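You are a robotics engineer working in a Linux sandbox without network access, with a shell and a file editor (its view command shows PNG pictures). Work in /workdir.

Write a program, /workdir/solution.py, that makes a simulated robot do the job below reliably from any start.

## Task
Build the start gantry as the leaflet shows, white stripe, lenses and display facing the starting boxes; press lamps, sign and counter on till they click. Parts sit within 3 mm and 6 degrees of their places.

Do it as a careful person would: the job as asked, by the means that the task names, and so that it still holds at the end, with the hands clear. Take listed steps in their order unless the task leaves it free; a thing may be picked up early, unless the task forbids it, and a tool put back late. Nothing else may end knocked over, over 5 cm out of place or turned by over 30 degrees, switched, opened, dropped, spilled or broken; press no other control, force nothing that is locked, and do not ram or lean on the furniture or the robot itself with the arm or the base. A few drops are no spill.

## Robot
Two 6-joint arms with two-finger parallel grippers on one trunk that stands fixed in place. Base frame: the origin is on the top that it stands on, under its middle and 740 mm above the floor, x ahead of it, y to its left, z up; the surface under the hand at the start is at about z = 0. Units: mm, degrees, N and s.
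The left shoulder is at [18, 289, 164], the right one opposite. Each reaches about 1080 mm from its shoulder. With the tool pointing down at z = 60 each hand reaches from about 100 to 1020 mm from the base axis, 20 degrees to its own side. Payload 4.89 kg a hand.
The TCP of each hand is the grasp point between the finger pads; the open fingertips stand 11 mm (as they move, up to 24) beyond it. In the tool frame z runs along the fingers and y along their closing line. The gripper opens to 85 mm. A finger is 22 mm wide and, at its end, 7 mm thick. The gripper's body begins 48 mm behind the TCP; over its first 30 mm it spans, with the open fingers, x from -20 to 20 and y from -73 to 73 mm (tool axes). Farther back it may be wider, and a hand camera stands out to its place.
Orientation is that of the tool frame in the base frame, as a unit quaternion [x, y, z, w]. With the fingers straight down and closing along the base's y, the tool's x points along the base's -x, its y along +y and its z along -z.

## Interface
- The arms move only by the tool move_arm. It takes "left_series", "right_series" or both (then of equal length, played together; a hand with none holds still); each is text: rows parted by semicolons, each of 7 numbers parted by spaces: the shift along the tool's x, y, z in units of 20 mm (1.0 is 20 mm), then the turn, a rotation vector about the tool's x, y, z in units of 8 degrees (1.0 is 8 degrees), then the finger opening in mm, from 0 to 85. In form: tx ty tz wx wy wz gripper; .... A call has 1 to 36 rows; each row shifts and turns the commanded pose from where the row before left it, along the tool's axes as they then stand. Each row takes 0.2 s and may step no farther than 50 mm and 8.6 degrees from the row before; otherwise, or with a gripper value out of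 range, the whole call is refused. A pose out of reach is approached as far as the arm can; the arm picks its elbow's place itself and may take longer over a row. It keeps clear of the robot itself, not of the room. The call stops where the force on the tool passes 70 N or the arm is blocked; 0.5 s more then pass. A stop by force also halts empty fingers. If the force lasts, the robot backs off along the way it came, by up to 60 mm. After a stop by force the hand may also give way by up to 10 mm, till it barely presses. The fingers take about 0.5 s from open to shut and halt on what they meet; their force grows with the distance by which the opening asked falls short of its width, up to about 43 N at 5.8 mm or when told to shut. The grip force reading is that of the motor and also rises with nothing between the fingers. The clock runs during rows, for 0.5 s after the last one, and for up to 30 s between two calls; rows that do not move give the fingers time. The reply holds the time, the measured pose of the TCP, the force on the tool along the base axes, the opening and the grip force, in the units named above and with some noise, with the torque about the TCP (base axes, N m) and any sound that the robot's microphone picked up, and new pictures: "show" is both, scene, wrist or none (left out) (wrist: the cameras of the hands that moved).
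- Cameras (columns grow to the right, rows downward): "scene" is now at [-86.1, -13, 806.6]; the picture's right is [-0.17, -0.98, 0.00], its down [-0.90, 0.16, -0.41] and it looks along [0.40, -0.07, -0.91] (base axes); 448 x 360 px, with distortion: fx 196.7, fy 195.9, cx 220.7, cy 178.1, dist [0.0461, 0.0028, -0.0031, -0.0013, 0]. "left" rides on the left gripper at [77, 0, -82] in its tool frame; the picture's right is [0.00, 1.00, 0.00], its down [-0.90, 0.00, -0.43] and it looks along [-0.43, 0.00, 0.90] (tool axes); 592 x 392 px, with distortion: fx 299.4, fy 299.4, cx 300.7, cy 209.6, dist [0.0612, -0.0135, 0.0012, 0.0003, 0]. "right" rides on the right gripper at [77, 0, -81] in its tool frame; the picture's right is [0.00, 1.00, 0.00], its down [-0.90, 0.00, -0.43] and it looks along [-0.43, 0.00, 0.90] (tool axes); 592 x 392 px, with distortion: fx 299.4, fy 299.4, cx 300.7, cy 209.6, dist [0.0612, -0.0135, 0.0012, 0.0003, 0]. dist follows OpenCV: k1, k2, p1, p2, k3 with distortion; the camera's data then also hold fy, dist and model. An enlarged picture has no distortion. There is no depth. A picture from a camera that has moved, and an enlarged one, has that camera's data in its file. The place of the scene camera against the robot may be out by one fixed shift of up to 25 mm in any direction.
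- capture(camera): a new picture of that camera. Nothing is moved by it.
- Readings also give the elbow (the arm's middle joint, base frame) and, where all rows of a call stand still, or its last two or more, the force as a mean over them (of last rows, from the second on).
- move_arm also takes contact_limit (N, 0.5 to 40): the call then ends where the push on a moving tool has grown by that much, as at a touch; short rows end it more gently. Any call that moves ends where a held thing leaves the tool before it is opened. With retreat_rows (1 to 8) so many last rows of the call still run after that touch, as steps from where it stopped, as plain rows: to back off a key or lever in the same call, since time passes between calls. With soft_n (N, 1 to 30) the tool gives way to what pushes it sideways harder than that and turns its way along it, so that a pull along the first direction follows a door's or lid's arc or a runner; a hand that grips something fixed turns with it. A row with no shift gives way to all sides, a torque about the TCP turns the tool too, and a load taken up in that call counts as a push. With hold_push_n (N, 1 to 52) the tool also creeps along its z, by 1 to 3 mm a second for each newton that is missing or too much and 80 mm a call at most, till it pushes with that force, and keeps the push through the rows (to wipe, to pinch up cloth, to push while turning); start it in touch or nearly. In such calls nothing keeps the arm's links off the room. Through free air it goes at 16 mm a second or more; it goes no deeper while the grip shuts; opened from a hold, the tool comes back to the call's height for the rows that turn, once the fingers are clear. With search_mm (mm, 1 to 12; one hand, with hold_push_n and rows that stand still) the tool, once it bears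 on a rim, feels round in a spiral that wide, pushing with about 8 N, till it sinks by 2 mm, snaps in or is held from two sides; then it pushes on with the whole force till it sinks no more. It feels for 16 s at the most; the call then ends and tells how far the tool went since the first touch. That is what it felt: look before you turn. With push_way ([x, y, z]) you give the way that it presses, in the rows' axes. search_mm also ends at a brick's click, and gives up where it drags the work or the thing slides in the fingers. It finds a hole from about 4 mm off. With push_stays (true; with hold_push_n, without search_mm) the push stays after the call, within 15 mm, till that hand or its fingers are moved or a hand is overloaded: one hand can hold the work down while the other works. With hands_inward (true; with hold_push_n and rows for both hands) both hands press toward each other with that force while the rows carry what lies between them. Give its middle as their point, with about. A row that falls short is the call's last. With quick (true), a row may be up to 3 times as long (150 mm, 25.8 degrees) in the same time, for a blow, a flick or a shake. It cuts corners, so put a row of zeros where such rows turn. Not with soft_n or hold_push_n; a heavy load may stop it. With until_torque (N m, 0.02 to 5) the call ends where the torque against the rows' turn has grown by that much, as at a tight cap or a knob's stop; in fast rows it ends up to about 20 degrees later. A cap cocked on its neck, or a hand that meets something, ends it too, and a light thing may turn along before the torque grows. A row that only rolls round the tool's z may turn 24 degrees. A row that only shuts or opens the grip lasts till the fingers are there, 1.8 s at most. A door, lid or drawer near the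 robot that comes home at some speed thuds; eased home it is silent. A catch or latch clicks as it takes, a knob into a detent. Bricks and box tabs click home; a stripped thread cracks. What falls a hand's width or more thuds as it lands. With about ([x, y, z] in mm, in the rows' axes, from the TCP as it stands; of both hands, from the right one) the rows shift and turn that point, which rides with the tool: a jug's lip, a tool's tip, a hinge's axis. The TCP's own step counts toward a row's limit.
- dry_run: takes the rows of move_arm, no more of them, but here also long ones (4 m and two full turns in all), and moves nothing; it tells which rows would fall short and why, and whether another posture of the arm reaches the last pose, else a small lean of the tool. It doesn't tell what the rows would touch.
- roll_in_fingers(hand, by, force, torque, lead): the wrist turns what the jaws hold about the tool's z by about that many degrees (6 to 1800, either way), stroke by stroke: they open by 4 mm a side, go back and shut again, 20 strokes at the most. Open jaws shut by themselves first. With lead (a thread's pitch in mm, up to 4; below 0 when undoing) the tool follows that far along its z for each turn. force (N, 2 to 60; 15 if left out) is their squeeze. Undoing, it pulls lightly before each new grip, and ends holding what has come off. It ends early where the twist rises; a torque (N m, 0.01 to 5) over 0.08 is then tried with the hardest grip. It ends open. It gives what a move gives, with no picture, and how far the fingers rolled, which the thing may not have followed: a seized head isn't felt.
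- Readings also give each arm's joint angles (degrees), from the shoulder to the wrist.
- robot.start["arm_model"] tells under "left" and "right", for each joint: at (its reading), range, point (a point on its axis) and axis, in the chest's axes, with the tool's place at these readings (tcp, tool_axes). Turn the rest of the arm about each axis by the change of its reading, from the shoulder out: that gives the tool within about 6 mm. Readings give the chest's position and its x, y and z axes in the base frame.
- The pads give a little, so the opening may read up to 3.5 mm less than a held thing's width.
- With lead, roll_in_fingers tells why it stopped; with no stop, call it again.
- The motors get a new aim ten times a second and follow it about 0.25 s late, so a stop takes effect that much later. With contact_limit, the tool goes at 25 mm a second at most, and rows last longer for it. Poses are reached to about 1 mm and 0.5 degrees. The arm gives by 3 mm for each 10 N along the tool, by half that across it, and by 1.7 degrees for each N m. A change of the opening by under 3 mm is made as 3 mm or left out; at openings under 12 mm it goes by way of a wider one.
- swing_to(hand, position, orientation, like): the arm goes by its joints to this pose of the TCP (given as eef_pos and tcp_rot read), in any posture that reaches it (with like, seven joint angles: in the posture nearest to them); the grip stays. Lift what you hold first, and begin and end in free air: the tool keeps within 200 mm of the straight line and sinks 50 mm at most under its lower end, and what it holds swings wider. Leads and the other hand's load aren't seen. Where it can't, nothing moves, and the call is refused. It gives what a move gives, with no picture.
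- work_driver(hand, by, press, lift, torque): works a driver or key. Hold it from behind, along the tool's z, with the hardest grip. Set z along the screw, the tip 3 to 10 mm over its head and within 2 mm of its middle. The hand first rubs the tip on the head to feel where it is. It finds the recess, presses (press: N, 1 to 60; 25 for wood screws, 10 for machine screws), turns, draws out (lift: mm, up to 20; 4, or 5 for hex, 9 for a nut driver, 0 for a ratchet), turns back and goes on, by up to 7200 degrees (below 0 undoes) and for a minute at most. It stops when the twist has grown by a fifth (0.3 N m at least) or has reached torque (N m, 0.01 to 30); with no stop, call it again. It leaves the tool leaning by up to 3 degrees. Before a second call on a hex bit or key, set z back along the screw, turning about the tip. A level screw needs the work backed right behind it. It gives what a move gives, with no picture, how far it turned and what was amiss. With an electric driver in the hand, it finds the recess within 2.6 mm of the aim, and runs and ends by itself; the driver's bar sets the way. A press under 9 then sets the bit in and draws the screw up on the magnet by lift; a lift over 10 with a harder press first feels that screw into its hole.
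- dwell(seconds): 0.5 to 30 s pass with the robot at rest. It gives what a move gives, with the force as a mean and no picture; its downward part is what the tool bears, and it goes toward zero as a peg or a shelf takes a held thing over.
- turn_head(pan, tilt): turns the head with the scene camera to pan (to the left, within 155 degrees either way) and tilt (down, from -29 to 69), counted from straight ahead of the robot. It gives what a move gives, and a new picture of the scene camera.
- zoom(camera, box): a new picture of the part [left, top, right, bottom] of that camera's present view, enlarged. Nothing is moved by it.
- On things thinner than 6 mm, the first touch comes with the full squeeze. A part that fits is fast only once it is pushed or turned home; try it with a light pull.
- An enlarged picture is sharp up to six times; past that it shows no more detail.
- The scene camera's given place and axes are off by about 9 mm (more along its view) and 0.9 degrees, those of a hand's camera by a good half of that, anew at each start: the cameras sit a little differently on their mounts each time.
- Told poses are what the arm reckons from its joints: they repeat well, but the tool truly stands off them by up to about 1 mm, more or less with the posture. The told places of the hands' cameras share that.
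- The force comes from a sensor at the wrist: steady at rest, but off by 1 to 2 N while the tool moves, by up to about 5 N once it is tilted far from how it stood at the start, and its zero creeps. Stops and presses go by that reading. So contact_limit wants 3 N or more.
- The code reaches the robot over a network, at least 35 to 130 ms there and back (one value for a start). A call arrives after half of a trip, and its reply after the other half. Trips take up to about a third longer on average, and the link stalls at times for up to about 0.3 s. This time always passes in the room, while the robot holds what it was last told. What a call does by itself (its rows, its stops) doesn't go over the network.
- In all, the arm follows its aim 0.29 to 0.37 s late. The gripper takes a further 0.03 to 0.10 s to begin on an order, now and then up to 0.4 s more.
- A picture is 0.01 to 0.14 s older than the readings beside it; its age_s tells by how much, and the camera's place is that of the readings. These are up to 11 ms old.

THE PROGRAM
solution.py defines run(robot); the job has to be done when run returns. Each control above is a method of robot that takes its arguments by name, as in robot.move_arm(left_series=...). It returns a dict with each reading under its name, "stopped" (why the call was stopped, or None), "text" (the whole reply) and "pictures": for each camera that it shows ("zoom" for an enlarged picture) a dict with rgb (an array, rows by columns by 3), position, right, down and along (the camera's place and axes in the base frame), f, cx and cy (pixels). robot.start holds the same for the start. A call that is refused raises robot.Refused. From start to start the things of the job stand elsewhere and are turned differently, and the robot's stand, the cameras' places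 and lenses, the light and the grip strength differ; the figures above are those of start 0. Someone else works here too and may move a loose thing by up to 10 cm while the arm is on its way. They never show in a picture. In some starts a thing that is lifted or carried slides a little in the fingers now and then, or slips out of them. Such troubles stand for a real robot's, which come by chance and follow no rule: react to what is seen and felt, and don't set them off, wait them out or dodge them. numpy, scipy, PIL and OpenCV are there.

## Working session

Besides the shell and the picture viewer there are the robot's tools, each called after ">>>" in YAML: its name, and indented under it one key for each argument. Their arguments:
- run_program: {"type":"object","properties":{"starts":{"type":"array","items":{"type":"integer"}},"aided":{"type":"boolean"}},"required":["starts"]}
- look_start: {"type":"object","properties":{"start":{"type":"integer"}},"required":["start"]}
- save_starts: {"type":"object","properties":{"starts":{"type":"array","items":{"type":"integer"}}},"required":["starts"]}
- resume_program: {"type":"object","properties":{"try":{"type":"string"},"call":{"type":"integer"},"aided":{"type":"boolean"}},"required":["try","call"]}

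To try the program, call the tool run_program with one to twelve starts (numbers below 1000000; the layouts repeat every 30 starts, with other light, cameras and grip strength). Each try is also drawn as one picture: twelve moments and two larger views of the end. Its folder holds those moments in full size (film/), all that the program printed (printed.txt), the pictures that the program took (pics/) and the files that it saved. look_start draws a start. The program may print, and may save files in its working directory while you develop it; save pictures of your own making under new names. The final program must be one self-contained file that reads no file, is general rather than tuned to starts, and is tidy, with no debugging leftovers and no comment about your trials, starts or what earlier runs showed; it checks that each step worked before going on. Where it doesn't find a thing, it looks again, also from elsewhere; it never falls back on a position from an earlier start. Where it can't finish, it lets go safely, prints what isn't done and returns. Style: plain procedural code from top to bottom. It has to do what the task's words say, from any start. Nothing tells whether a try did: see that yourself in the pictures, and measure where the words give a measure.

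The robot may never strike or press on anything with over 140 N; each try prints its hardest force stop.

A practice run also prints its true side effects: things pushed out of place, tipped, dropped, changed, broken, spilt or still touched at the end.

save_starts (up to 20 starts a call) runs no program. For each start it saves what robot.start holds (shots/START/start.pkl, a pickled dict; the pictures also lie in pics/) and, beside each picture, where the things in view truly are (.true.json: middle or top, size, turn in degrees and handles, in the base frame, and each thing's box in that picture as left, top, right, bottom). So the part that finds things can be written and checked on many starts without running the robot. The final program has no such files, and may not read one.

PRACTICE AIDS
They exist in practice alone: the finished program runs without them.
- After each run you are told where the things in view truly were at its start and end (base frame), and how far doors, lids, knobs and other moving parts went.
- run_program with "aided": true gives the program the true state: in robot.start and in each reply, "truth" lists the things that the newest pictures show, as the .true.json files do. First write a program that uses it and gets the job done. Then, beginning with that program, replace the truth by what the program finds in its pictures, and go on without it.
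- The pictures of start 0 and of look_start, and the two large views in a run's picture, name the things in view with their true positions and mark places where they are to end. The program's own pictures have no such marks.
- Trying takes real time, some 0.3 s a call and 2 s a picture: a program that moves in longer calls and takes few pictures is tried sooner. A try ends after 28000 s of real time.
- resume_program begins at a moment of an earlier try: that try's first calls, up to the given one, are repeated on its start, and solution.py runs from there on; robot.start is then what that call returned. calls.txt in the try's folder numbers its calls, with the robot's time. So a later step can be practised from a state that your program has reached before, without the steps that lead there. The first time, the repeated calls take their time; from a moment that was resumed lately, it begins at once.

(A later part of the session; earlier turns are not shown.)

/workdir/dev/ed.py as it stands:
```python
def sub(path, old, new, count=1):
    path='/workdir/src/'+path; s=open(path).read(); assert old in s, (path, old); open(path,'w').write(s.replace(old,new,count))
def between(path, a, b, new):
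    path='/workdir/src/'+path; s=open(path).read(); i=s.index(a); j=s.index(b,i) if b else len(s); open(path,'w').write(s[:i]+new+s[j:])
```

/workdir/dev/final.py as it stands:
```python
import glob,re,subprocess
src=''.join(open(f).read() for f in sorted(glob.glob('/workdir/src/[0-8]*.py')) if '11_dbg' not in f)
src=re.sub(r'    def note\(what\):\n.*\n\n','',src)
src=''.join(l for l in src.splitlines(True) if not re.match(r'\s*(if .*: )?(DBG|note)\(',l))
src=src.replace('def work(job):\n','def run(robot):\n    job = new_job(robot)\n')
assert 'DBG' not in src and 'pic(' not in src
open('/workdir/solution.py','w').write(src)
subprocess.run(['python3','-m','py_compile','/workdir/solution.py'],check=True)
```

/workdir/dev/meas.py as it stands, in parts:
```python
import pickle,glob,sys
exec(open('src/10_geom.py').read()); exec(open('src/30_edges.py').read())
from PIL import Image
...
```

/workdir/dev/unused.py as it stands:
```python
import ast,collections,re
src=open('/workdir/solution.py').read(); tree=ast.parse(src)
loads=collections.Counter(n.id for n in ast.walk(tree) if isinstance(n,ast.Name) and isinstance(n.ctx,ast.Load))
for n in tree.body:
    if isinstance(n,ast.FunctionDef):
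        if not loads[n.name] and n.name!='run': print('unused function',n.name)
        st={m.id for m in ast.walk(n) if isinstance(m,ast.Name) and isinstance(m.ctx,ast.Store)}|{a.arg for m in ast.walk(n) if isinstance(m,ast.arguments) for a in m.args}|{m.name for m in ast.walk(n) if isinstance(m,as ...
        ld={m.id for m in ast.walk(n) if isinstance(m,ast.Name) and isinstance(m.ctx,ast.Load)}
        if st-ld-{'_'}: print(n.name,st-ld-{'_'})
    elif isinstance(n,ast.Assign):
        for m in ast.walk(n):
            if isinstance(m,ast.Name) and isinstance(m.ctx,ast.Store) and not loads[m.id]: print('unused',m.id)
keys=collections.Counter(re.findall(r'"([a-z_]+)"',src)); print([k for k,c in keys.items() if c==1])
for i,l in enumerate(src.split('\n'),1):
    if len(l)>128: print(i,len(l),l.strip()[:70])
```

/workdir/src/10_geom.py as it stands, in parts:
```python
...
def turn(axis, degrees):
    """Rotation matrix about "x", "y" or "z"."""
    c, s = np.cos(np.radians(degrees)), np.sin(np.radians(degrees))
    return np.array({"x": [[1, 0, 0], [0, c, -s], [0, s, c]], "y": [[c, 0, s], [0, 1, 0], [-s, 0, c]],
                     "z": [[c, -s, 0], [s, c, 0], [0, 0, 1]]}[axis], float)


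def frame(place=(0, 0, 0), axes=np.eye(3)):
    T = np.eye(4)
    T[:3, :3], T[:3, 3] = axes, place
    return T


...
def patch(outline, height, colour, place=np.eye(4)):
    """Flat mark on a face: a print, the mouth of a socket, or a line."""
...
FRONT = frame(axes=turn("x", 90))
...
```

```bash
cd /workdir; python3 dev/final.py; python3 dev/unused.py; wc -l solution.py; sed -n 1,365p solution.py
```

```text
['barrier', 'tower', 'beam', 'sign', '_eef_pos', '_tcp_rot', '_series', 'stopped', 'position', 'down', 'along', 'fy', 'dist', 'zoom', 'xyz', 'snap']
138 129 return [patch(np.array([[1 - span / 2, height], [span / 2 - 1, height]
2098 solution.py
import functools
import itertools

import cv2
import numpy as np
from scipy.optimize import least_squares
from scipy.spatial.transform import Rotation


# ---------------------------------------------------------------- frames

def turn(axis, degrees):
    """Rotation matrix about "x", "y" or "z"."""
    c, s = np.cos(np.radians(degrees)), np.sin(np.radians(degrees))
    return np.array({"x": [[1, 0, 0], [0, c, -s], [0, s, c]], "y": [[c, 0, s], [0, 1, 0], [-s, 0, c]],
                     "z": [[c, -s, 0], [s, c, 0], [0, 0, 1]]}[axis], float)


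def frame(place=(0, 0, 0), axes=np.eye(3)):
    T = np.eye(4)
    T[:3, :3], T[:3, 3] = axes, place
    return T


def nudge(six):
    """Frame from a shift (mm) and a rotation vector (degrees)."""
    return frame(six[:3], cv2.Rodrigues(np.radians(np.array(six[3:], float)))[0])


def inverse(T):
    return frame(-T[:3, :3].T @ T[:3, 3], T[:3, :3].T)


def carry(T, points):
    return np.asarray(points, float) @ T[:3, :3].T + T[:3, 3]


def shifted(T, shift):
    return frame(T[:3, 3] + shift, T[:3, :3])


def rotation_vector(R):
    return np.degrees(Rotation.from_matrix(R).as_rotvec())


def unit(v):
    return v / (np.linalg.norm(v, axis=-1, keepdims=True) + 1e-12)


def wrap(degrees):
    return (degrees + 180) % 360 - 180


# ---------------------------------------------------------------- shapes

def oblong(width, depth, x=0.0, y=0.0):
    return np.array([[-1, -1], [1, -1], [1, 1], [-1, 1]]) * [width / 2, depth / 2] + [x, y]


def disc(width, x=0.0, y=0.0):
    a = np.linspace(0, 2 * np.pi, 20, endpoint=False)
    return np.c_[np.cos(a), np.sin(a)] * width / 2 * 1.006 + [x, y]


def solid(outline, low, high, colour, top=None, rounding=0.0, place=np.eye(4), rims=(True, True)):
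    """Convex piece between an outline at height low and the same, or top, at height high.

    An edge lists its ends, the normals of its two faces, its rounding, whether it shows only as an outline,
    and how much it counts in telling one pose from another.
    """
    n = len(outline)
    corners = carry(place, np.vstack([np.c_[outline, np.full(n, low)],
                                      np.c_[outline if top is None else top, np.full(n, high)]]))
    faces = [[i, (i + 1) % n, (i + 1) % n + n, i + n] for i in range(n)]
    faces += [list(range(n - 1, -1, -1)), list(range(n, 2 * n))]
    normals = unit(np.array([np.cross(corners[f[1]] - corners[f[0]], corners[f[2]] - corners[f[1]]) for f in faces]))
    edges = []
    for i in range(n):
        j = (i + 1) % n
        edges.append([*corners[i], *corners[i + n], *normals[i], *normals[i - 1], rounding, n > 8 or rounding > 1.7, 1])
        if rims[0]:
            edges.append([*corners[i], *corners[j], *normals[i], *normals[n], rounding, False, 1])
        if rims[1]:
            edges.append([*corners[i + n], *corners[j + n], *normals[i], *normals[n + 1], rounding, False, 1])
    offsets = np.array([normal @ corners[f[0]] for normal, f in zip(normals, faces)])
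    return {"corners": corners, "faces": faces, "normals": normals, "offsets": offsets, "edges": edges,
            "colour": colour}


def patch(outline, height, colour, place=np.eye(4)):
    """Flat mark on a face: a print, the mouth of a socket, or a line."""
    corners = carry(place, np.c_[outline, np.full(len(outline), height)])
    normal = place[:3, 2]
    pairs = zip(corners, np.roll(corners, -1, 0)) if len(corners) > 2 else [corners]
    edges = [[*a, *b, *normal, *normal, 0, False, 3] for a, b in pairs]
    return {"corners": corners, "normal": normal, "edges": edges, "colour": colour}


def skin_points(solids, spacing):
    """Points along the edges and over the side faces of solids."""
    points = []
    for s in solids:
        for face in s["faces"]:
            if len(face) == 4:
                a, b, c, d = s["corners"][face]
                u, v = (np.linspace(0, 1, int(np.linalg.norm(e) / spacing) + 2) for e in (b - a, d - a))
                u, v = u[:, None, None], v[None, :, None]
                points.append(((1 - v) * (a + u * (b - a)) + v * (d + u * (c - d))).reshape(-1, 3))
    return np.unique(np.vstack(points).round(2), axis=0)


def shape(solids, patches=()):
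    corners = np.vstack([s["corners"] for s in solids])
    return {"solids": solids, "patches": list(patches), "corners": corners,
            "low": corners.min(0), "high": corners.max(0),
            "edges": np.array([e for s in solids + list(patches) for e in s["edges"]], float)}


def peg(outline, low, high, chamfer):
    """Upright peg with a chamfered head."""
    middle = outline.mean(0)
    if len(outline) > 4:
        head = middle + (outline - middle) * (1 - chamfer / np.linalg.norm(outline[0] - middle))
    else:
        head = outline - chamfer * np.sign(outline - middle)
    return [solid(outline, low, high - chamfer, "pale"),
            solid(outline, high - chamfer, high, "pale", top=head, rims=(False, True))]


TOP = frame()
FRONT = frame(axes=turn("x", 90))
BACK = frame(axes=turn("z", 180) @ turn("x", 90))
UNDER = frame(axes=turn("x", 180))


def seam(width, depth, height):
    """A line over the sides and the back of a box."""
    return [patch(np.array([[1 - span / 2, height], [span / 2 - 1, height]]), out / 2, "any", frame(axes=turn("z", yaw)) @ FRONT)
            for yaw, span, out in ((90, depth, width), (180, width, depth), (270, depth, width))]


# ---------------------------------------------------------------- the kit
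# A part's frame: x to the right, z up, origin in the middle of its underside; its front faces -y.

MAT, PLATE_TOP = 2.0, 14.0


def plate_shape():
    solids = [solid(oblong(300, 120), -12, 0, "dark", rounding=2)]
    patches = [patch(oblong(7.16, 7.12, (i - 11.5) * 7.16, 27.8 + (j - 1) * 7.12), 0, "pale")
               for i in range(24) for j in range(3) if (i + j) % 2 == 0]
    for s in (-1, 1):
        solids += peg(oblong(14, 14, s * 128, 28), 0, 22, 2.5) + peg(disc(9, s * 128, -36), 0, 20, 2)
        solids += peg(disc(6, s * 98, 32), 0, 8, 1.5) + peg(disc(6, s * 98, -32), 0, 8, 1.5)
        patches += [patch(oblong(2, 29, s * x, -20.6), 0, "pale") for x in (17.7, 65.1)]
        patches += [patch(oblong(47.4, 2, s * 41.4, -6), 0, "pale")]
    return shape(solids, patches)


def barrier_shape():
    solids = []
    for k, (a, b) in enumerate(itertools.pairwise([-50, -24, -8, 8, 24, 50])):
        foot, ridge = oblong(20, b - a, 0, (a + b) / 2), oblong(12, b - a, 0, (a + b) / 2)
        colour = "pale" if k % 2 else "red"
        solids += [solid(foot, 0, 9, colour), solid(foot, 9, 14.5, colour, top=ridge, rims=(False, False)),
                   solid(ridge, 14.5, 30, colour, rims=(False, True))]
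    return shape(solids)


def tyre_shape():
    solids = [solid(disc(25.6), 0.8, 9.2, "dark", rims=(True, False)), solid(disc(25.6), 10.8, 19.2, "pale"),
              solid(disc(25.6), 20.8, 29.2, "dark"), solid(disc(25.6), 29.2, 30, "dark", top=disc(22), rims=(False, False)),
              solid(disc(22), 0, 0.8, "dark", top=disc(25.6), rims=(False, False))]
    return shape(solids, [patch(disc(9.6), 29, "dark"), patch(disc(9.6), -1, "dark", UNDER)])


def tower_shape():
    solids = [solid(oblong(24, 24), low, high, "lattice", rounding=0.8) for low, high in ((0, 26), (115, 120))]
    solids += [solid(oblong(23, 23), 26, 115, "lattice", rounding=1.8, rims=(False, False))]
    return shape(solids + peg(oblong(12, 12), 120, 136, 2.5))


def beam_shape():
    solids = [solid(oblong(280, 24), 0, 20, "blue")] + peg(oblong(30, 8, 85), 20, 27, 1.5)
    for x in (-102, -68, -34, 0, 34):
        solids += peg(oblong(8, 8, x), 20, 27, 1.5)
    patches = [patch(oblong(12.5, 12.5, x), h, "any", side) for x in (-128, 128) for h, side in ((20, TOP), (0, UNDER))]
    return shape(solids, patches + [patch(oblong(225, 14, 0, 10), 12, "pale", FRONT)])


def lamp_shape(colour):
    solids = [solid(oblong(24, 18), 0, 27, colour, rounding=1),
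              solid(disc(20.3, 0, 15), 9, 13, "any", place=FRONT, rims=(False, True))]
    return shape(solids, [patch(oblong(9, 9), 0, "any", UNDER), patch(disc(18, 0, 15), 13, "any", FRONT), *seam(24, 18, 8)])


def sign_shape():
    solids = [solid(oblong(54, 16), 0, 13, "pale", rounding=1),
              solid(oblong(54, 4), 13, 45, "pale", rounding=0.5, rims=(False, True))]
    patches = [patch(oblong(7.43, 7.24, (i - 3) * 7.43, 29.4 + (j - 1.5) * 7.24), 2, "dark", side)
               for i in range(7) for j in range(4) if (i + j) % 2 == 0 for side in (FRONT, BACK)]
    return shape(solids, patches + [patch(oblong(9, 9, x), 0, "any", UNDER) for x in (-17, 17)])


def counter_shape():
    patches = [patch(oblong(30.5, 9), 0, "any", UNDER), patch(oblong(48, 22, 0, 18.3), 9, "any", FRONT),
               patch(oblong(44, 17.8, 0, 18.3), 9, "any", FRONT), *seam(54, 18, 8)]
    return shape([solid(oblong(54, 18), 0, 32, "purple", rounding=1)], patches)


def kind(name, model, colours, turns, rests, usual, bulk, grips, last_grips, peg_height):
    """All that is known of a sort of part.

    colours: those that tell it from the table. turns: how often it looks the same in a turn about z.
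    rests: the other ways than upright in which it can lie, as (axis, turn, moves that it takes to stand it up);
    counting upright, the first so many are usual. bulk: boxes (width, depth, y, low, high) round it.
    grips: (closing axis, width, middle); the first last_grips of them serve to put it in its place.
    """
    bulk = [solid(oblong(w, d, 0, y), low, high, "any") for w, d, y, low, high in bulk]
    return {**model, "name": name, "colours": colours, "turns": turns, "usual": usual, "peg": peg_height,
            "rests": [np.eye(3)] + [turn(*rest[:2]) for rest in rests], "ranks": [0] + [rest[2] for rest in rests],
            "bulk": bulk, "skin": skin_points(bulk, 9), "grips": grips, "last_grips": last_grips,
            "middle": (model["low"] + model["high"]) / 2, "radius": np.linalg.norm(model["high"] - model["low"]) / 2}


BOX_RESTS = [("x", 90, 1), ("x", -90, 1), ("y", 90, 1), ("y", -90, 1), ("x", 180, 2)]
PLATE = plate_shape()
PLATE_PRINT = {"solids": PLATE["solids"][1:] + [solid(oblong(172, 22, 0, 27.8), -1, 0, "pale")], "patches": PLATE["patches"]}
BARRIER = kind("barrier", barrier_shape(), ["red"], 2, [("y", 101, 2), ("x", 90, 1), ("x", 180, 2)], 1,
               [(20, 100, 0, 0, 14.5), (12, 100, 0, 14.5, 30)],
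               [("x", 12, (0, y, 23.5)) for y in (0, -16, 16, -34, 34)] + [("z", 30, (0, y, 15)) for y in (0, -25, 25)], 5, 8)
TYRE = kind("tyre stack", tyre_shape(), ["dark"], 12, [("y", 90, 1)], 1, [(26, 26, 0, 0, 30)],
            [("y", 26, (0, 0, 19))], 1, 20)
TOWER = kind("tower", tower_shape(), ["lattice"], 4, [("y", 90, 1)], 1, [(24, 24, 0, 0, 120), (12, 12, 0, 120, 136)],
             [("y", 24, (0, 0, z)) for z in (108, 70, 20)], 1, 22)
BEAM = kind("beam", beam_shape(), ["blue"], 1, [("x", 90, 2), ("x", -90, 2), ("x", 180, 2), ("y", 90, 1), ("y", -90, 1)], 1,
            [(280, 24, 0, 0, 20), (210, 8, 0, 20, 27)],
            [("y", 24, (x, 0, 12)) for x in (0, -20, 20, -45, 45, -75, 75)]
            + [("z", 27, (x, 0, 13.5)) for x in (0, -34, 34, 85)], 5, 16)
LAMPS = [kind(colour + " lamp", lamp_shape(colour), [colour], 1, BOX_RESTS, 2, [(24, 22, -2, 0, 27)],
              [("y", 22, (0, -2, 16)), ("x", 24, (0, 0, 13.5)), ("z", 27, (0, 0, 13.5))], 1, 7)
         for colour in ("red", "yellow", "green")]
SIGN = kind("sign", sign_shape(), ["pale", "dark"], 2, [("x", 100.6, 1), ("y", 90, 1)], 2,
            [(54, 16, 0, 0, 13), (54, 4, 0, 13, 45)], [("y", 16, (0, 0, 12)), ("x", 54, (0, 0, 10))], 1, 7)
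COUNTER = kind("lap counter", counter_shape(), ["purple"], 1, BOX_RESTS, 2, [(54, 18, 0, 0, 32)],
               [("y", 18, (0, 0, 19)), ("x", 54, (0, 0, 14)), ("z", 32, (0, 0, 16))], 1, 7)

# The leaflet's steps: what goes where in the plate's frame. What goes on the beam is pressed on.
STEPS = [(BARRIER, (-98, 0, 0)), (BARRIER, (98, 0, 0)), (TYRE, (-128, -36, 0)), (TYRE, (128, -36, 0)),
         (TOWER, (-128, 28, 0)), (TOWER, (128, 28, 0)), (BEAM, (0, 28, 120)),
         (LAMPS[0], (-34, 28, 140)), (LAMPS[1], (0, 28, 140)), (LAMPS[2], (34, 28, 140)),
         (SIGN, (-85, 28, 140)), (COUNTER, (85, 28, 140))]
PRESSED = [*LAMPS, SIGN, COUNTER]


# ---------------------------------------------------------------- pictures and edge fitting

def project(view, points):
    """Pixels and depths of base-frame points."""
    q = (points - view["pose"][:3, 3]) @ view["pose"][:3, :3]
    depth = np.maximum(q[..., 2], 1e-3)
    return q[..., :2] / depth[..., None] * view["f"] + view["centre"], q[..., 2]


def sample(image, pixels, border=cv2.BORDER_REPLICATE):
    pixels = np.clip(pixels, -1e4, 1e4).astype(np.float32)
    return cv2.remap(image, pixels[..., 0], pixels[..., 1], cv2.INTER_LINEAR, borderMode=border)


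def fill(image, pixels, value):
    outline = cv2.convexHull(np.round(np.clip(pixels, -9000, 9000) * 16).astype(np.int32))
    cv2.fillConvexPoly(image, outline, value, shift=4)


def inside(view, pixels, margin=0):
    rows, columns = view["rgb"].shape[:2]
    return ((pixels >= margin) & (pixels <= np.array([columns, rows]) - 1 - margin)).all(-1)


def hidden(points, eye, solids, skin):
    """Which points have one of the convex solids between them and the eye."""
    out = np.zeros(len(points), bool)
    for s in solids:
        a = points @ s["normals"].T - s["offsets"] + skin
        b = s["normals"] @ eye - s["offsets"] + skin
        t = a / np.where(np.abs(a - b) < 1e-9, 1e-9, a - b)
        enter = np.where((a > 0) & (b <= 0), t, 0).max(1)
        leave = np.where((a <= 0) & (b > 0), t, 1).min(1)
        out |= (enter < leave) & ~((a > 0) & (b > 0)).any(1)
    return out


def edge_places(edges, share, eye):
    """Points along edges as the eye sees them, with the edges' rounding."""
    points = edges[:, 0:3] + share[:, None] * (edges[:, 3:6] - edges[:, 0:3])
    n1, n2, radius = edges[:, 6:9], edges[:, 9:12], edges[:, 12:13]
    ray = unit(eye - points)
    c1, c2 = (n1 * ray).sum(1), (n2 * ray).sum(1)
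    outline = c1 * c2 < 0
    across = unit(n1 * np.abs(c2)[:, None] + n2 * np.abs(c1)[:, None])
    axis = (n1 + n2) / (1 + (n1 * n2).sum(1, keepdims=True))
    points = points + radius * (np.where(outline[:, None], across, unit(n1 + n2)) - axis)
    crease = (np.minimum(c1, c2) > np.where(edges[:, 14] > 1, 0.38, 0.12)) & (edges[:, 13] == 0)
    return points, outline | crease


def match_edges(view, model, T, reach, others=()):
    """Find the picture's edges within reach (mm) of the visible edges of a model that stands at T.

    others lists (model, frame) of what may stand in front. Gives None where too little is in view.
    """
    eye = carry(inverse(T), view["pose"][:3, 3])
    edges = model["edges"]
    scale = view["f"] / np.linalg.norm(eye - (model["low"] + model["high"]) / 2)
    ends = project(view, carry(T, edges[:, :6].reshape(-1, 2, 3)))[0]
    count = np.clip(np.round(np.linalg.norm(ends[:, 0] - ends[:, 1], axis=1) / 5), 1, 150).astype(int)
    which = np.repeat(np.arange(len(edges)), count)
    share = (np.arange(len(which)) - np.repeat(np.cumsum(count) - count, count) + 0.5) / count[which]
    points, shown = edge_places(edges[which], share, eye)
    pixels, depth = project(view, carry(T, points))
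    keep = np.flatnonzero(shown & (depth > 20) & inside(view, pixels, 4))
    keep = keep[~view["blind"][pixels[keep, 1].astype(int), pixels[keep, 0].astype(int)]]
    keep = keep[~hidden(points[keep], eye, model["solids"], 0.6)]
    for other, place in list(others) + view["hand"]:
        to_other = inverse(place) @ T
        keep = keep[~hidden(carry(to_other, points[keep]), carry(to_other, eye), other["solids"], -0.7)]
    if len(keep) < 12:
        return None
    which, points, pixels = which[keep], points[keep], pixels[keep]
    ahead = points + 0.2 * unit(edges[which, 3:6] - edges[which, 0:3])
    along = unit(project(view, carry(T, ahead))[0] - pixels)
    normal = along[:, ::-1] * [1, -1]
    span = max(2.5, reach * scale)
    steps = np.arange(-np.ceil(span) - 1, np.ceil(span) + 1.1, 1.0)
    line = pixels[:, None] + steps[None, :, None] * normal[:, None]
    gx, gy = (sum(sample(view[name], line + aside * along[:, None]) for aside in (-2.5, 0, 2.5)) / 3 for name in ("gx", "gy"))
    cross = np.linalg.norm(gx * normal[:, None, :1] + gy * normal[:, None, 1:], axis=2)
    slant = np.linalg.norm(gx * along[:, None, :1] + gy * along[:, None, 1:], axis=2)
    middle = cross[:, 1:-1]
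    peak = (middle >= cross[:, :-2]) & (middle > cross[:, 2:]) & (middle > 1.5 * slant[:, 1:-1])
    worth = peak * (middle > view["grain"]) * np.sqrt(middle) * np.exp(-(steps[1:-1] / span) ** 2)
    best = worth.argmax(1)
    rows = np.arange(len(best))
    a, b, c = cross[rows, best], cross[rows, best + 1], cross[rows, best + 2]
    offset = steps[best + 1] + np.clip(0.5 * (a - c) / np.minimum(a - 2 * b + c, -1e-6), -0.5, 0.5)
    weight = (worth[rows, best] > 0) * np.sqrt(np.clip(b / (6 * view["grain"]), 0, 1))
    return {"view": view, "points": points, "counts": edges[which, 14], "normal": normal, "weight": weight,
            "found": pixels + offset[:, None] * normal, "scale": scale}


def edge_misses(match, T, view=None):
    """Distances (mm) of the model's edges at T from the edges that were found."""
    pixels = project(view or match["view"], carry(T, match["points"]))[0]
    return ((pixels - match["found"]) * match["normal"]).sum(1) / match["scale"]


def add_gradients(view):
    smooth = cv2.GaussianBlur(np.sqrt(view["rgb"].astype(np.float32) + 10) * 22, (0, 0), 1.0)
    view["gx"] = cv2.Sobel(smooth, cv2.CV_32F, 1, 0, scale=1 / 8)
    view["gy"] = cv2.Sobel(smooth, cv2.CV_32F, 0, 1, scale=1 / 8)
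    view["grain"] = max(1.2, 3.0 * float(np.percentile(np.linalg.norm(view["gx"][::3, ::3], axis=2), 40)))


# ---------------------------------------------------------------- the robot's own shape
```

```bash
cd /workdir; cat > /tmp/e.py <<'EOF'
exec(open('dev/ed.py').read())
sub('10_geom.py','''    return [patch(np.array([[1 - span / 2, height], [span / 2 - 1, height]]), out / 2, "any", frame(axes=turn("z", yaw)) @ FRONT)
            for yaw, span, out in ((90, depth, width), (180, width, depth), (270, depth, width))]''','''    return [patch(np.array([[1 - span / 2, height], [span / 2 - 1, height]]), out / 2, "any",
                  frame(axes=turn("z", yaw)) @ FRONT)
            for yaw, span, out in ((90, depth, width), (180, width, depth), (270, depth, width))]''')
EOF
python3 /tmp/e.py; python3 dev/final.py; python3 dev/unused.py; python3 -m pyflakes solution.py 2>&1 | head; grep -nE "open\(|truth|pickle|DBG|note\(|trial|start [0-9]|TODO|debug" solution.py; grep -n "#" solution.py | grep -v -- "-----"; python3 - <<'EOF'
import ast
t=ast.parse(open('/workdir/solution.py').read())
for f in ast.walk(t):
    if isinstance(f,ast.FunctionDef):
        st={n.id for n in ast.walk(f) if isinstance(n,ast.Name) and isinstance(n.ctx,ast.Store)}
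        ld={n.id for n in ast.walk(f) if isinstance(n,ast.Name) and isinstance(n.ctx,ast.Load)}
        args={a.arg for a in f.args.args}
        u=(st|args)-ld-{'_'}
        if u: print(f.name,u)
EOF
```

```text
['barrier', 'tower', 'beam', 'sign', '_eef_pos', '_tcp_rot', '_series', 'stopped', 'position', 'down', 'along', 'fy', 'dist', 'zoom', 'xyz', 'snap']
python3.13: No module named pyflakes
144:# A part's frame: x to the right, z up, origin in the middle of its underside; its front faces -y.
249:# The leaflet's steps: what goes where in the plate's frame. What goes on the beam is pressed on.
463:LEFT_BOUND = 555.0  # the table stands in a corner, with a wall close to the left shoulder
1622:GIVE = 0.3  # mm by which the arm gives for each newton
```

>>> run_program:
  starts: [103,105]
  aided: true

```text
start 103: the program ran to its end; ended at 703 s after 481 calls; force stops 0; side effects: none; picture: runs/039_start103/film.png
truly, at the start (base frame, mm): striped barrier middle [482.0, 125.0, 17.0], turned 90.0 degrees; tyre stack middle [249.0, 103.0, 17.0], turned 76.0 degrees; lattice tower middle [478.0, 23.0, 70.0], turned -107.0 degrees; striped barrier middle [404.0, -405.0, 17.0], turned 5.0 degrees; lattice tower middle [475.0, -318.0, 70.0], turned -54.0 degrees; blue gantry beam middle [109.0, -179.0, 14.0], turned -86.0 degrees; red start lamp middle [359.0, 31.0, 13.0], turned 139.0 degrees; yellow start lamp middle [414.0, 36.0, 13.0], turned 122.0 degrees; green start lamp middle [226.0, -178.0, 13.0], turned -156.0 degrees; chequered sign middle [472.0, -496.0, 8.0], turned 9.0 degrees; purple lap counter middle [477.0, -419.0, 11.0], turned -40.0 degrees; gantry leaflet middle [664.0, -175.0, 133.0], turned -90.0 degrees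; start plate middle [365.0, -175.0, 19.0], turned -90.0 degrees; teal body shell middle [359.0, 290.0, 24.0], turned -93.0 degrees
truly, at the end (base frame, mm): striped barrier middle [365.0, -77.0, 29.0], turned 90.0 degrees; tyre stack middle [329.0, -47.0, 29.0], turned 106.0 degrees; lattice tower middle [393.0, -47.0, 82.0], turned -90.0 degrees; striped barrier middle [365.0, -273.0, 29.0], turned 90.0 degrees; tyre stack middle [329.0, -303.0, 29.0], turned -22.0 degrees; lattice tower middle [393.0, -303.0, 82.0], turned 0.0 degrees; blue gantry beam middle [394.0, -174.0, 148.0], turned -90.0 degrees; red start lamp middle [392.0, -140.0, 168.0], turned -90.0 degrees; yellow start lamp middle [392.0, -174.0, 168.0], turned -91.0 degrees; green start lamp middle [392.0, -208.0, 168.0], turned -89.0 degrees; chequered sign middle [394.0, -89.0, 177.0], turned -90.0 degrees; purple lap counter middle [394.0, -259.0, 170.0], turned -90.0 degrees
The red lamp is not where it was seen.
The tower slipped out of the fingers.
The start gantry is built.

start 105: the program ran to its end; ended at 718 s after 483 calls; force stops 0; side effects: none; picture: runs/039_start105/film.png
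truly, at the start (base frame, mm): striped barrier middle [332.0, 105.0, 17.0], turned 36.0 degrees; tyre stack middle [518.0, 194.0, 15.0], turned -120.0 degrees; lattice tower middle [409.0, 122.0, 70.0], turned -110.0 degrees; striped barrier middle [293.0, -416.0, 17.0], turned 72.0 degrees; tyre stack middle [552.0, -415.0, 15.0], turned -49.0 degrees; lattice tower middle [338.0, -357.0, 70.0], turned -87.0 degrees; blue gantry beam middle [410.0, -58.0, 16.0], turned -89.0 degrees; red start lamp middle [142.0, -9.0, 13.0], turned -167.0 degrees; yellow start lamp middle [229.0, 80.0, 13.0], turned -6.0 degrees; green start lamp middle [472.0, 129.0, 13.0], turned 76.0 degrees; chequered sign middle [468.0, -308.0, 8.0], turned -28.0 degrees; purple lap counter middle [251.0, -352.0, 11.0], turned 22.0 degrees; gantry leaflet middle [614.0, -125.0, 133.0], turned -90.0 degrees; start plate middle [315.0, -125.0, 19.0], turned -90.0 degrees
truly, at the end (base frame, mm): striped barrier middle [315.0, -27.0, 29.0], turned -90.0 degrees; tyre stack middle [279.0, 3.0, 29.0], turned -67.0 degrees; lattice tower middle [343.0, 3.0, 82.0], turned -90.0 degrees; striped barrier middle [315.0, -223.0, 29.0], turned 90.0 degrees; tyre stack middle [279.0, -253.0, 29.0], turned 40.0 degrees; lattice tower middle [343.0, -253.0, 82.0], turned -90.0 degrees; blue gantry beam middle [343.0, -125.0, 148.0], turned -90.0 degrees; red start lamp middle [341.0, -91.0, 168.0], turned -90.0 degrees; yellow start lamp middle [341.0, -125.0, 168.0], turned -90.0 degrees; green start lamp middle [341.0, -159.0, 168.0], turned -90.0 degrees; chequered sign middle [344.0, -40.0, 177.0], turned -90.0 degrees; purple lap counter middle [343.0, -210.0, 170.0], turned -90.0 degrees
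The barrier is not where it was seen.
The start gantry is built.
```

>>> run_program:
  starts: [20,21,22,23,24,25,26,27,28,29]

```text
start 20: the program ran to its end; ended at 755 s after 485 calls; force stops 0; side effects: none; picture: runs/040_start20/film.png
truly, at the start (base frame, mm): striped barrier middle [96.0, 44.0, 15.0], turned -1.0 degrees; tyre stack middle [330.0, 99.0, 17.0], turned -116.0 degrees; lattice tower middle [312.0, 178.0, 70.0], turned -72.0 degrees; striped barrier middle [443.0, -183.0, 17.0], turned 145.0 degrees; tyre stack middle [280.0, -388.0, 17.0], turned 38.0 degrees; lattice tower middle [452.0, -376.0, 70.0], turned -117.0 degrees; blue gantry beam middle [205.0, -129.0, 16.0], turned 85.0 degrees; red start lamp middle [208.0, 131.0, 13.0], turned 36.0 degrees; yellow start lamp middle [428.0, -61.0, 13.0], turned 176.0 degrees; green start lamp middle [438.0, 90.0, 13.0], turned 117.0 degrees; chequered sign middle [96.0, -60.0, 6.0], turned 115.0 degrees; purple lap counter middle [63.0, -189.0, 9.0], turned 79.0 degrees; gantry leaflet middle [610.0, -123.0, 133.0], turned -92.0 degrees; start plate middle [315.0, -125.0, 19.0], turned -90.0 degrees; teal body shell middle [309.0, 340.0, 24.0], turned -93.0 degrees
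truly, at the end (base frame, mm): striped barrier middle [315.0, -223.0, 29.0], turned 90.0 degrees; tyre stack middle [279.0, 3.0, 29.0], turned -79.0 degrees; lattice tower middle [343.0, 3.0, 82.0], turned -90.0 degrees; striped barrier middle [315.0, -27.0, 29.0], turned 90.0 degrees; tyre stack middle [279.0, -253.0, 29.0], turned 128.0 degrees; lattice tower middle [343.0, -253.0, 82.0], turned -90.0 degrees; blue gantry beam middle [343.0, -125.0, 148.0], turned -90.0 degrees; red start lamp middle [341.0, -91.0, 168.0], turned -90.0 degrees; yellow start lamp middle [341.0, -125.0, 168.0], turned -90.0 degrees; green start lamp middle [341.0, -159.0, 168.0], turned -90.0 degrees; chequered sign middle [343.0, -40.0, 177.0], turned -90.0 degrees; purple lap counter middle [343.0, -210.0, 170.0], turned -90.0 degrees
The barrier is not where it was seen.
The start gantry is built.

start 21: the program ran to its end; ended at 869 s after 548 calls; force stops 0; side effects: none; picture: runs/040_start21/film.png
truly, at the start (base frame, mm): striped barrier middle [268.0, 89.0, 17.0], turned 105.0 degrees; tyre stack middle [496.0, -194.0, 17.0], turned 65.0 degrees; lattice tower middle [467.0, -30.0, 70.0], turned -114.0 degrees; striped barrier middle [161.0, -202.0, 16.0], turned -120.0 degrees; lattice tower middle [504.0, -388.0, 70.0], turned -83.0 degrees; blue gantry beam middle [248.0, -163.0, 16.0], turned -92.0 degrees; red start lamp middle [396.0, 19.0, 13.0], turned -88.0 degrees; yellow start lamp middle [114.0, -111.0, 11.0], turned 168.0 degrees; green start lamp middle [493.0, -128.0, 13.0], turned 72.0 degrees; purple lap counter middle [477.0, -276.0, 11.0], turned 52.0 degrees; gantry leaflet middle [662.0, -122.0, 133.0], turned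 -91.0 degrees; start plate middle [365.0, -175.0, 19.0], turned -90.0 degrees
truly, at the end (base frame, mm): striped barrier middle [365.0, -77.0, 29.0], turned 90.0 degrees; tyre stack middle [329.0, -47.0, 29.0], turned 148.0 degrees; lattice tower middle [393.0, -47.0, 82.0], turned -90.0 degrees; striped barrier middle [365.0, -273.0, 29.0], turned -90.0 degrees; tyre stack middle [329.0, -303.0, 29.0], turned 143.0 degrees; lattice tower middle [393.0, -303.0, 82.0], turned -90.0 degrees; blue gantry beam middle [393.0, -175.0, 148.0], turned -90.0 degrees; red start lamp middle [391.0, -141.0, 168.0], turned -90.0 degrees; yellow start lamp middle [391.0, -175.0, 168.0], turned -90.0 degrees; green start lamp middle [391.0, -209.0, 168.0], turned -90.0 degrees; chequered sign middle [393.0, -90.0, 177.0], turned 90.0 degrees; purple lap counter middle [393.0, -260.0, 170.0], turned -90.0 degrees
The tyre stack slipped out of the fingers.
The lap counter slipped out of the fingers.
The start gantry is built.

start 22: the program ran to its end; ended at 786 s after 478 calls; force stops 0; side effects: none; picture: runs/040_start22/film.png
truly, at the start (base frame, mm): striped barrier middle [192.0, -175.0, 17.0], turned 83.0 degrees; tyre stack middle [305.0, 95.0, 17.0], turned -100.0 degrees; lattice tower middle [400.0, 104.0, 70.0], turned -71.0 degrees; striped barrier middle [373.0, -439.0, 17.0], turned 160.0 degrees; tyre stack middle [458.0, -356.0, 17.0], turned -175.0 degrees; lattice tower middle [460.0, -452.0, 70.0], turned -110.0 degrees; blue gantry beam middle [149.0, -257.0, 15.0], turned 176.0 degrees; red start lamp middle [458.0, -34.0, 13.0], turned -6.0 degrees; yellow start lamp middle [379.0, 37.0, 13.0], turned -87.0 degrees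; green start lamp middle [255.0, 115.0, 13.0], turned -18.0 degrees; chequered sign middle [496.0, -160.0, 8.0], turned 94.0 degrees; start plate middle [365.0, -175.0, 19.0], turned -90.0 degrees; gantry leaflet middle [657.0, -121.0, 133.0], turned -89.0 degrees
truly, at the end (base frame, mm): striped barrier middle [365.0, -77.0, 29.0], turned 90.0 degrees; tyre stack middle [329.0, -47.0, 29.0], turned -68.0 degrees; lattice tower middle [393.0, -47.0, 82.0], turned -90.0 degrees; striped barrier middle [365.0, -273.0, 29.0], turned -90.0 degrees; tyre stack middle [329.0, -303.0, 29.0], turned 101.0 degrees; lattice tower middle [393.0, -303.0, 82.0], turned -90.0 degrees; blue gantry beam middle [394.0, -176.0, 148.0], turned -90.0 degrees; red start lamp middle [392.0, -142.0, 168.0], turned -90.0 degrees; yellow start lamp middle [392.0, -176.0, 168.0], turned -90.0 degrees; green start lamp middle [392.0, -210.0, 168.0], turned -90.0 degrees; chequered sign middle [394.0, -91.0, 177.0], turned 90.0 degrees; purple lap counter middle [394.0, -261.0, 170.0], turned -90.0 degrees
The start gantry is built.

start 23: the program ran to its end; ended at 828 s after 528 calls; force stops 0; side effects: none; picture: runs/040_start23/film.png
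truly, at the start (base frame, mm): striped barrier middle [432.0, -102.0, 17.0], turned -37.0 degrees; tyre stack middle [431.0, 178.0, 17.0], turned 54.0 degrees; lattice tower middle [444.0, 12.0, 70.0], turned -103.0 degrees; striped barrier middle [457.0, -292.0, 17.0], turned -29.0 degrees; tyre stack middle [347.0, -311.0, 17.0], turned 128.0 degrees; lattice tower middle [390.0, -425.0, 70.0], turned -98.0 degrees; blue gantry beam middle [208.0, -36.0, 16.0], turned -98.0 degrees; red start lamp middle [120.0, 8.0, 11.0], turned -19.0 degrees; yellow start lamp middle [284.0, 120.0, 13.0], turned 173.0 degrees; green start lamp middle [143.0, -118.0, 13.0], turned -60.0 degrees; chequered sign middle [291.0, -389.0, 8.0], turned -159.0 degrees; purple lap counter middle [528.0, -410.0, 9.0], turned -122.0 degrees; gantry leaflet middle [614.0, -125.0, 133.0], turned -90.0 degrees; start plate middle [315.0, -125.0, 19.0], turned -90.0 degrees
truly, at the end (base frame, mm): striped barrier middle [315.0, -27.0, 29.0], turned -90.0 degrees; tyre stack middle [279.0, 3.0, 29.0], turned 79.0 degrees; lattice tower middle [343.0, 3.0, 82.0], turned -90.0 degrees; striped barrier middle [315.0, -223.0, 29.0], turned -90.0 degrees; tyre stack middle [279.0, -253.0, 29.0], turned -151.0 degrees; lattice tower middle [343.0, -253.0, 82.0], turned -90.0 degrees; blue gantry beam middle [344.0, -125.0, 148.0], turned -90.0 degrees; red start lamp middle [342.0, -91.0, 168.0], turned -90.0 degrees; yellow start lamp middle [342.0, -125.0, 168.0], turned -90.0 degrees; green start lamp middle [341.0, -159.0, 168.0], turned -90.0 degrees; chequered sign middle [344.0, -40.0, 177.0], turned 90.0 degrees; purple lap counter middle [343.0, -210.0, 170.0], turned -90.0 degrees
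The start gantry is built.

start 24: the program ran to its end; ended at 933 s after 561 calls; force stops 0; side effects: none; picture: runs/040_start24/film.png
truly, at the start (base frame, mm): striped barrier middle [433.0, -156.0, 17.0], turned -6.0 degrees; tyre stack middle [253.0, 152.0, 17.0], turned 9.0 degrees; lattice tower middle [291.0, 80.0, 70.0], turned -122.0 degrees; striped barrier middle [423.0, -274.0, 17.0], turned 7.0 degrees; tyre stack middle [386.0, -380.0, 17.0], turned 29.0 degrees; lattice tower middle [318.0, -361.0, 70.0], turned -112.0 degrees; blue gantry beam middle [93.0, -266.0, 15.0], turned -171.0 degrees; red start lamp middle [439.0, -35.0, 13.0], turned -86.0 degrees; yellow start lamp middle [196.0, 204.0, 13.0], turned 119.0 degrees; green start lamp middle [91.0, 37.0, 11.0], turned 10.0 degrees; chequered sign middle [109.0, -65.0, 7.0], turned -133.0 degrees; gantry leaflet middle [611.0, -117.0, 133.0], turned -90.0 degrees; start plate middle [315.0, -125.0, 19.0], turned -90.0 degrees
truly, at the end (base frame, mm): striped barrier middle [315.0, -27.0, 29.0], turned -90.0 degrees; tyre stack middle [279.0, 3.0, 29.0], turned 23.0 degrees; lattice tower middle [343.0, 3.0, 82.0], turned -90.0 degrees; striped barrier middle [315.0, -223.0, 29.0], turned 90.0 degrees; tyre stack middle [279.0, -253.0, 29.0], turned 104.0 degrees; lattice tower middle [343.0, -253.0, 82.0], turned -90.0 degrees; blue gantry beam middle [343.0, -125.0, 148.0], turned -90.0 degrees; red start lamp middle [341.0, -91.0, 168.0], turned -90.0 degrees; yellow start lamp middle [341.0, -125.0, 168.0], turned -90.0 degrees; green start lamp middle [341.0, -159.0, 168.0], turned -91.0 degrees; chequered sign middle [343.0, -40.0, 177.0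], turned 90.0 degrees; purple lap counter middle [343.0, -210.0, 170.0], turned -90.0 degrees
The lap counter is not where it was seen.
The beam slipped out of the fingers.
The start gantry is built.

start 25: the program ran to its end; ended at 1002 s after 602 calls; force stops 0; side effects: none; picture: runs/040_start25/film.png
truly, at the start (base frame, mm): striped barrier middle [197.0, 192.0, 17.0], turned -77.0 degrees; tyre stack middle [473.0, -23.0, 17.0], turned 158.0 degrees; lattice tower middle [499.0, 98.0, 70.0], turned -115.0 degrees; striped barrier middle [174.0, -166.0, 17.0], turned 87.0 degrees; lattice tower middle [470.0, -365.0, 70.0], turned -114.0 degrees; blue gantry beam middle [266.0, -185.0, 16.0], turned -93.0 degrees; red start lamp middle [168.0, -85.0, 11.0], turned 67.0 degrees; yellow start lamp middle [125.0, 104.0, 11.0], turned -129.0 degrees; green start lamp middle [286.0, 13.0, 13.0], turned -145.0 degrees; chequered sign middle [465.0, -204.0, 8.0], turned 111.0 degrees; purple lap counter middle [317.0, -439.0, 11.0], turned -146.0 degrees; gantry leaflet middle [653.0, -172.0, 133.0], turned -90.0 degrees; teal body shell middle [359.0, 290.0, 24.0], turned -93.0 degrees; red top deck middle [445.0, 400.0, 14.0], turned -90.0 degrees; deck rest middle [445.0, 400.0, 8.0], turned -90.0 degrees; start plate middle [365.0, -175.0, 19.0], turned -90.0 degrees
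truly, at the end (base frame, mm): striped barrier middle [365.0, -273.0, 29.0], turned 90.0 degrees; tyre stack middle [329.0, -47.0, 29.0], turned -150.0 degrees; lattice tower middle [393.0, -46.0, 82.0], turned -90.0 degrees; striped barrier middle [365.0, -76.0, 29.0], turned 90.0 degrees; tyre stack middle [329.0, -302.0, 29.0], turned 68.0 degrees; lattice tower middle [393.0, -302.0, 82.0], turned -90.0 degrees; blue gantry beam middle [393.0, -174.0, 148.0], turned -90.0 degrees; red start lamp middle [391.0, -140.0, 168.0], turned -90.0 degrees; yellow start lamp middle [391.0, -174.0, 168.0], turned -90.0 degrees; green start lamp middle [391.0, -208.0, 168.0], turned -90.0 degrees; chequered sign middle [393.0, -89.0, 177.0], turned 90.0 degrees; purple lap counter middle [393.0, -259.0, 170.0], turned -90.0 degrees
The barrier is put aside for a new grip.
The barrier slipped out of the fingers.
The start gantry is built.

start 26: the program ran to its end; ended at 865 s after 495 calls; force stops 0; side effects: none; picture: runs/040_start26/film.png
truly, at the start (base frame, mm): striped barrier middle [529.0, -55.0, 17.0], turned 170.0 degrees; tyre stack middle [497.0, -296.0, 17.0], turned -56.0 degrees; lattice tower middle [397.0, 20.0, 70.0], turned -116.0 degrees; striped barrier middle [118.0, -202.0, 15.0], turned 9.0 degrees; lattice tower middle [477.0, -533.0, 70.0], turned -102.0 degrees; blue gantry beam middle [210.0, -234.0, 16.0], turned -94.0 degrees; red start lamp middle [463.0, -96.0, 13.0], turned -84.0 degrees; yellow start lamp middle [260.0, 18.0, 13.0], turned 115.0 degrees; green start lamp middle [323.0, -85.0, 13.0], turned 135.0 degrees; purple lap counter middle [284.0, -583.0, 11.0], turned -2.0 degrees; start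 plate middle [365.0, -275.0, 19.0], turned -90.0 degrees; teal body shell middle [359.0, 190.0, 24.0], turned -93.0 degrees; gantry leaflet middle [666.0, -277.0, 133.0], turned -90.0 degrees; gold thumb nut middle [375.0, 272.0, 8.0], turned -90.0 degrees
truly, at the end (base frame, mm): striped barrier middle [365.0, -177.0, 29.0], turned 90.0 degrees; tyre stack middle [329.0, -147.0, 29.0], turned 49.0 degrees; lattice tower middle [393.0, -147.0, 82.0], turned -180.0 degrees; striped barrier middle [365.0, -373.0, 29.0], turned -90.0 degrees; lattice tower middle [393.0, -403.0, 82.0], turned -90.0 degrees; blue gantry beam middle [394.0, -276.0, 148.0], turned -90.0 degrees; red start lamp middle [392.0, -242.0, 168.0], turned -90.0 degrees; yellow start lamp middle [392.0, -276.0, 168.0], turned -90.0 degrees; green start lamp middle [392.0, -310.0, 168.0], turned -90.0 degrees; chequered sign middle [394.0, -191.0, 177.0], turned -90.0 degrees; purple lap counter middle [394.0, -361.0, 170.0], turned -90.0 degrees; kit chassis middle [355.0, 425.0, 70.0], turned -90.0 degrees
The sign slipped out of the fingers.
The start gantry is built.

start 27: the program ran to its end; ended at 927 s after 558 calls; force stops 0; side effects: none; picture: runs/040_start27/film.png
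truly, at the start (base frame, mm): striped barrier middle [359.0, 210.0, 17.0], turned -149.0 degrees; tyre stack middle [373.0, 76.0, 17.0], turned 0.0 degrees; lattice tower middle [325.0, 115.0, 70.0], turned -56.0 degrees; striped barrier middle [210.0, -363.0, 17.0], turned -16.0 degrees; tyre stack middle [298.0, -401.0, 17.0], turned 137.0 degrees; lattice tower middle [432.0, -355.0, 70.0], turned -117.0 degrees; blue gantry beam middle [135.0, -41.0, 15.0], turned 112.0 degrees; red start lamp middle [170.0, 132.0, 13.0], turned -59.0 degrees; yellow start lamp middle [431.0, 28.0, 13.0], turned 158.0 degrees; green start lamp middle [168.0, 263.0, 13.0], turned 14.0 degrees; chequered sign middle [432.0, -54.0, 8.0], turned 114.0 degrees; purple lap counter middle [308.0, -334.0, 11.0], turned 52.0 degrees; gantry leaflet middle [614.0, -125.0, 133.0], turned -90.0 degrees; teal body shell middle [309.0, 340.0, 24.0], turned -93.0 degrees; red top deck middle [395.0, 450.0, 14.0], turned -90.0 degrees; deck rest middle [395.0, 450.0, 8.0], turned -90.0 degrees
truly, at the end (base frame, mm): striped barrier middle [315.0, -27.0, 29.0], turned 90.0 degrees; tyre stack middle [279.0, 3.0, 29.0], turned -5.0 degrees; lattice tower middle [343.0, 3.0, 82.0], turned -90.0 degrees; striped barrier middle [315.0, -223.0, 29.0], turned -90.0 degrees; tyre stack middle [279.0, -253.0, 29.0], turned -90.0 degrees; lattice tower middle [343.0, -253.0, 82.0], turned -90.0 degrees; blue gantry beam middle [343.0, -124.0, 148.0], turned -90.0 degrees; red start lamp middle [341.0, -90.0, 168.0], turned -90.0 degrees; yellow start lamp middle [341.0, -124.0, 168.0], turned -90.0 degrees; green start lamp middle [341.0, -158.0, 168.0], turned -90.0 degrees; chequered sign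 middle [343.0, -39.0, 177.0], turned -90.0 degrees; purple lap counter middle [343.0, -209.0, 170.0], turned -90.0 degrees
The red lamp is not where it was seen.
The start gantry is built.

start 28: the program ran to its end; ended at 851 s after 535 calls; force stops 0; side effects: none; picture: runs/040_start28/film.png
truly, at the start (base frame, mm): striped barrier middle [450.0, -65.0, 17.0], turned -139.0 degrees; tyre stack middle [414.0, 169.0, 17.0], turned -107.0 degrees; lattice tower middle [330.0, 117.0, 70.0], turned -71.0 degrees; striped barrier middle [86.0, -223.0, 15.0], turned -141.0 degrees; tyre stack middle [401.0, -335.0, 17.0], turned -82.0 degrees; lattice tower middle [429.0, -282.0, 70.0], turned -81.0 degrees; blue gantry beam middle [210.0, -170.0, 16.0], turned -87.0 degrees; red start lamp middle [274.0, 178.0, 13.0], turned -16.0 degrees; yellow start lamp middle [94.0, -41.0, 11.0], turned 163.0 degrees; green start lamp middle [392.0, 83.0, 13.0], turned 76.0 degrees; chequered sign middle [534.0, -406.0, 6.0], turned 5.0 degrees; gantry leaflet middle [614.0, -125.0, 133.0], turned -90.0 degrees; start plate middle [315.0, -125.0, 19.0], turned -90.0 degrees
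truly, at the end (base frame, mm): striped barrier middle [315.0, -27.0, 29.0], turned -90.0 degrees; tyre stack middle [279.0, 3.0, 29.0], turned -100.0 degrees; lattice tower middle [343.0, 3.0, 82.0], turned -90.0 degrees; striped barrier middle [315.0, -223.0, 29.0], turned 90.0 degrees; tyre stack middle [279.0, -253.0, 29.0], turned 121.0 degrees; lattice tower middle [343.0, -253.0, 82.0], turned -90.0 degrees; blue gantry beam middle [343.0, -124.0, 148.0], turned -90.0 degrees; red start lamp middle [341.0, -90.0, 168.0], turned -90.0 degrees; yellow start lamp middle [341.0, -124.0, 168.0], turned -90.0 degrees; green start lamp middle [341.0, -158.0, 168.0], turned -90.0 degrees; chequered sign middle [343.0, -39.0, 177.0], turned -90.0 degrees; purple lap counter middle [343.0, -209.0, 170.0], turned -90.0 degrees
The start gantry is built.

start 29: the program ran to its end; ended at 748 s after 473 calls; force stops 0; side effects: none; picture: runs/040_start29/film.png
truly, at the start (base frame, mm): striped barrier middle [277.0, 165.0, 17.0], turned 143.0 degrees; tyre stack middle [524.0, 125.0, 17.0], turned 59.0 degrees; lattice tower middle [472.0, 51.0, 70.0], turned -122.0 degrees; striped barrier middle [392.0, -445.0, 17.0], turned -79.0 degrees; tyre stack middle [341.0, -389.0, 17.0], turned -157.0 degrees; lattice tower middle [491.0, -387.0, 70.0], turned -65.0 degrees; blue gantry beam middle [126.0, -104.0, 14.0], turned -100.0 degrees; red start lamp middle [254.0, -121.0, 13.0], turned 59.0 degrees; yellow start lamp middle [399.0, 107.0, 13.0], turned 32.0 degrees; green start lamp middle [486.0, -7.0, 13.0], turned -149.0 degrees; purple lap counter middle [469.0, -292.0, 11.0], turned -68.0 degrees; gantry leaflet middle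 [664.0, -175.0, 133.0], turned -90.0 degrees; start plate middle [365.0, -175.0, 19.0], turned -90.0 degrees; teal body shell middle [359.0, 290.0, 24.0], turned -93.0 degrees
truly, at the end (base frame, mm): striped barrier middle [365.0, -77.0, 29.0], turned 90.0 degrees; tyre stack middle [329.0, -47.0, 29.0], turned 143.0 degrees; lattice tower middle [393.0, -47.0, 82.0], turned -90.0 degrees; striped barrier middle [365.0, -273.0, 29.0], turned -90.0 degrees; tyre stack middle [329.0, -303.0, 29.0], turned -70.0 degrees; lattice tower middle [393.0, -303.0, 82.0], turned -90.0 degrees; blue gantry beam middle [393.0, -175.0, 148.0], turned -90.0 degrees; red start lamp middle [391.0, -141.0, 168.0], turned -89.0 degrees; yellow start lamp middle [391.0, -175.0, 168.0], turned -90.0 degrees; green start lamp middle [391.0, -209.0, 168.0], turned -90.0 degrees; chequered sign middle [393.0, -90.0, 177.0], turned 90.0 degrees; purple lap counter middle [393.0, -260.0, 170.0], turned -90.0 degrees
The tyre stack is not where it was seen.
The start gantry is built.
```

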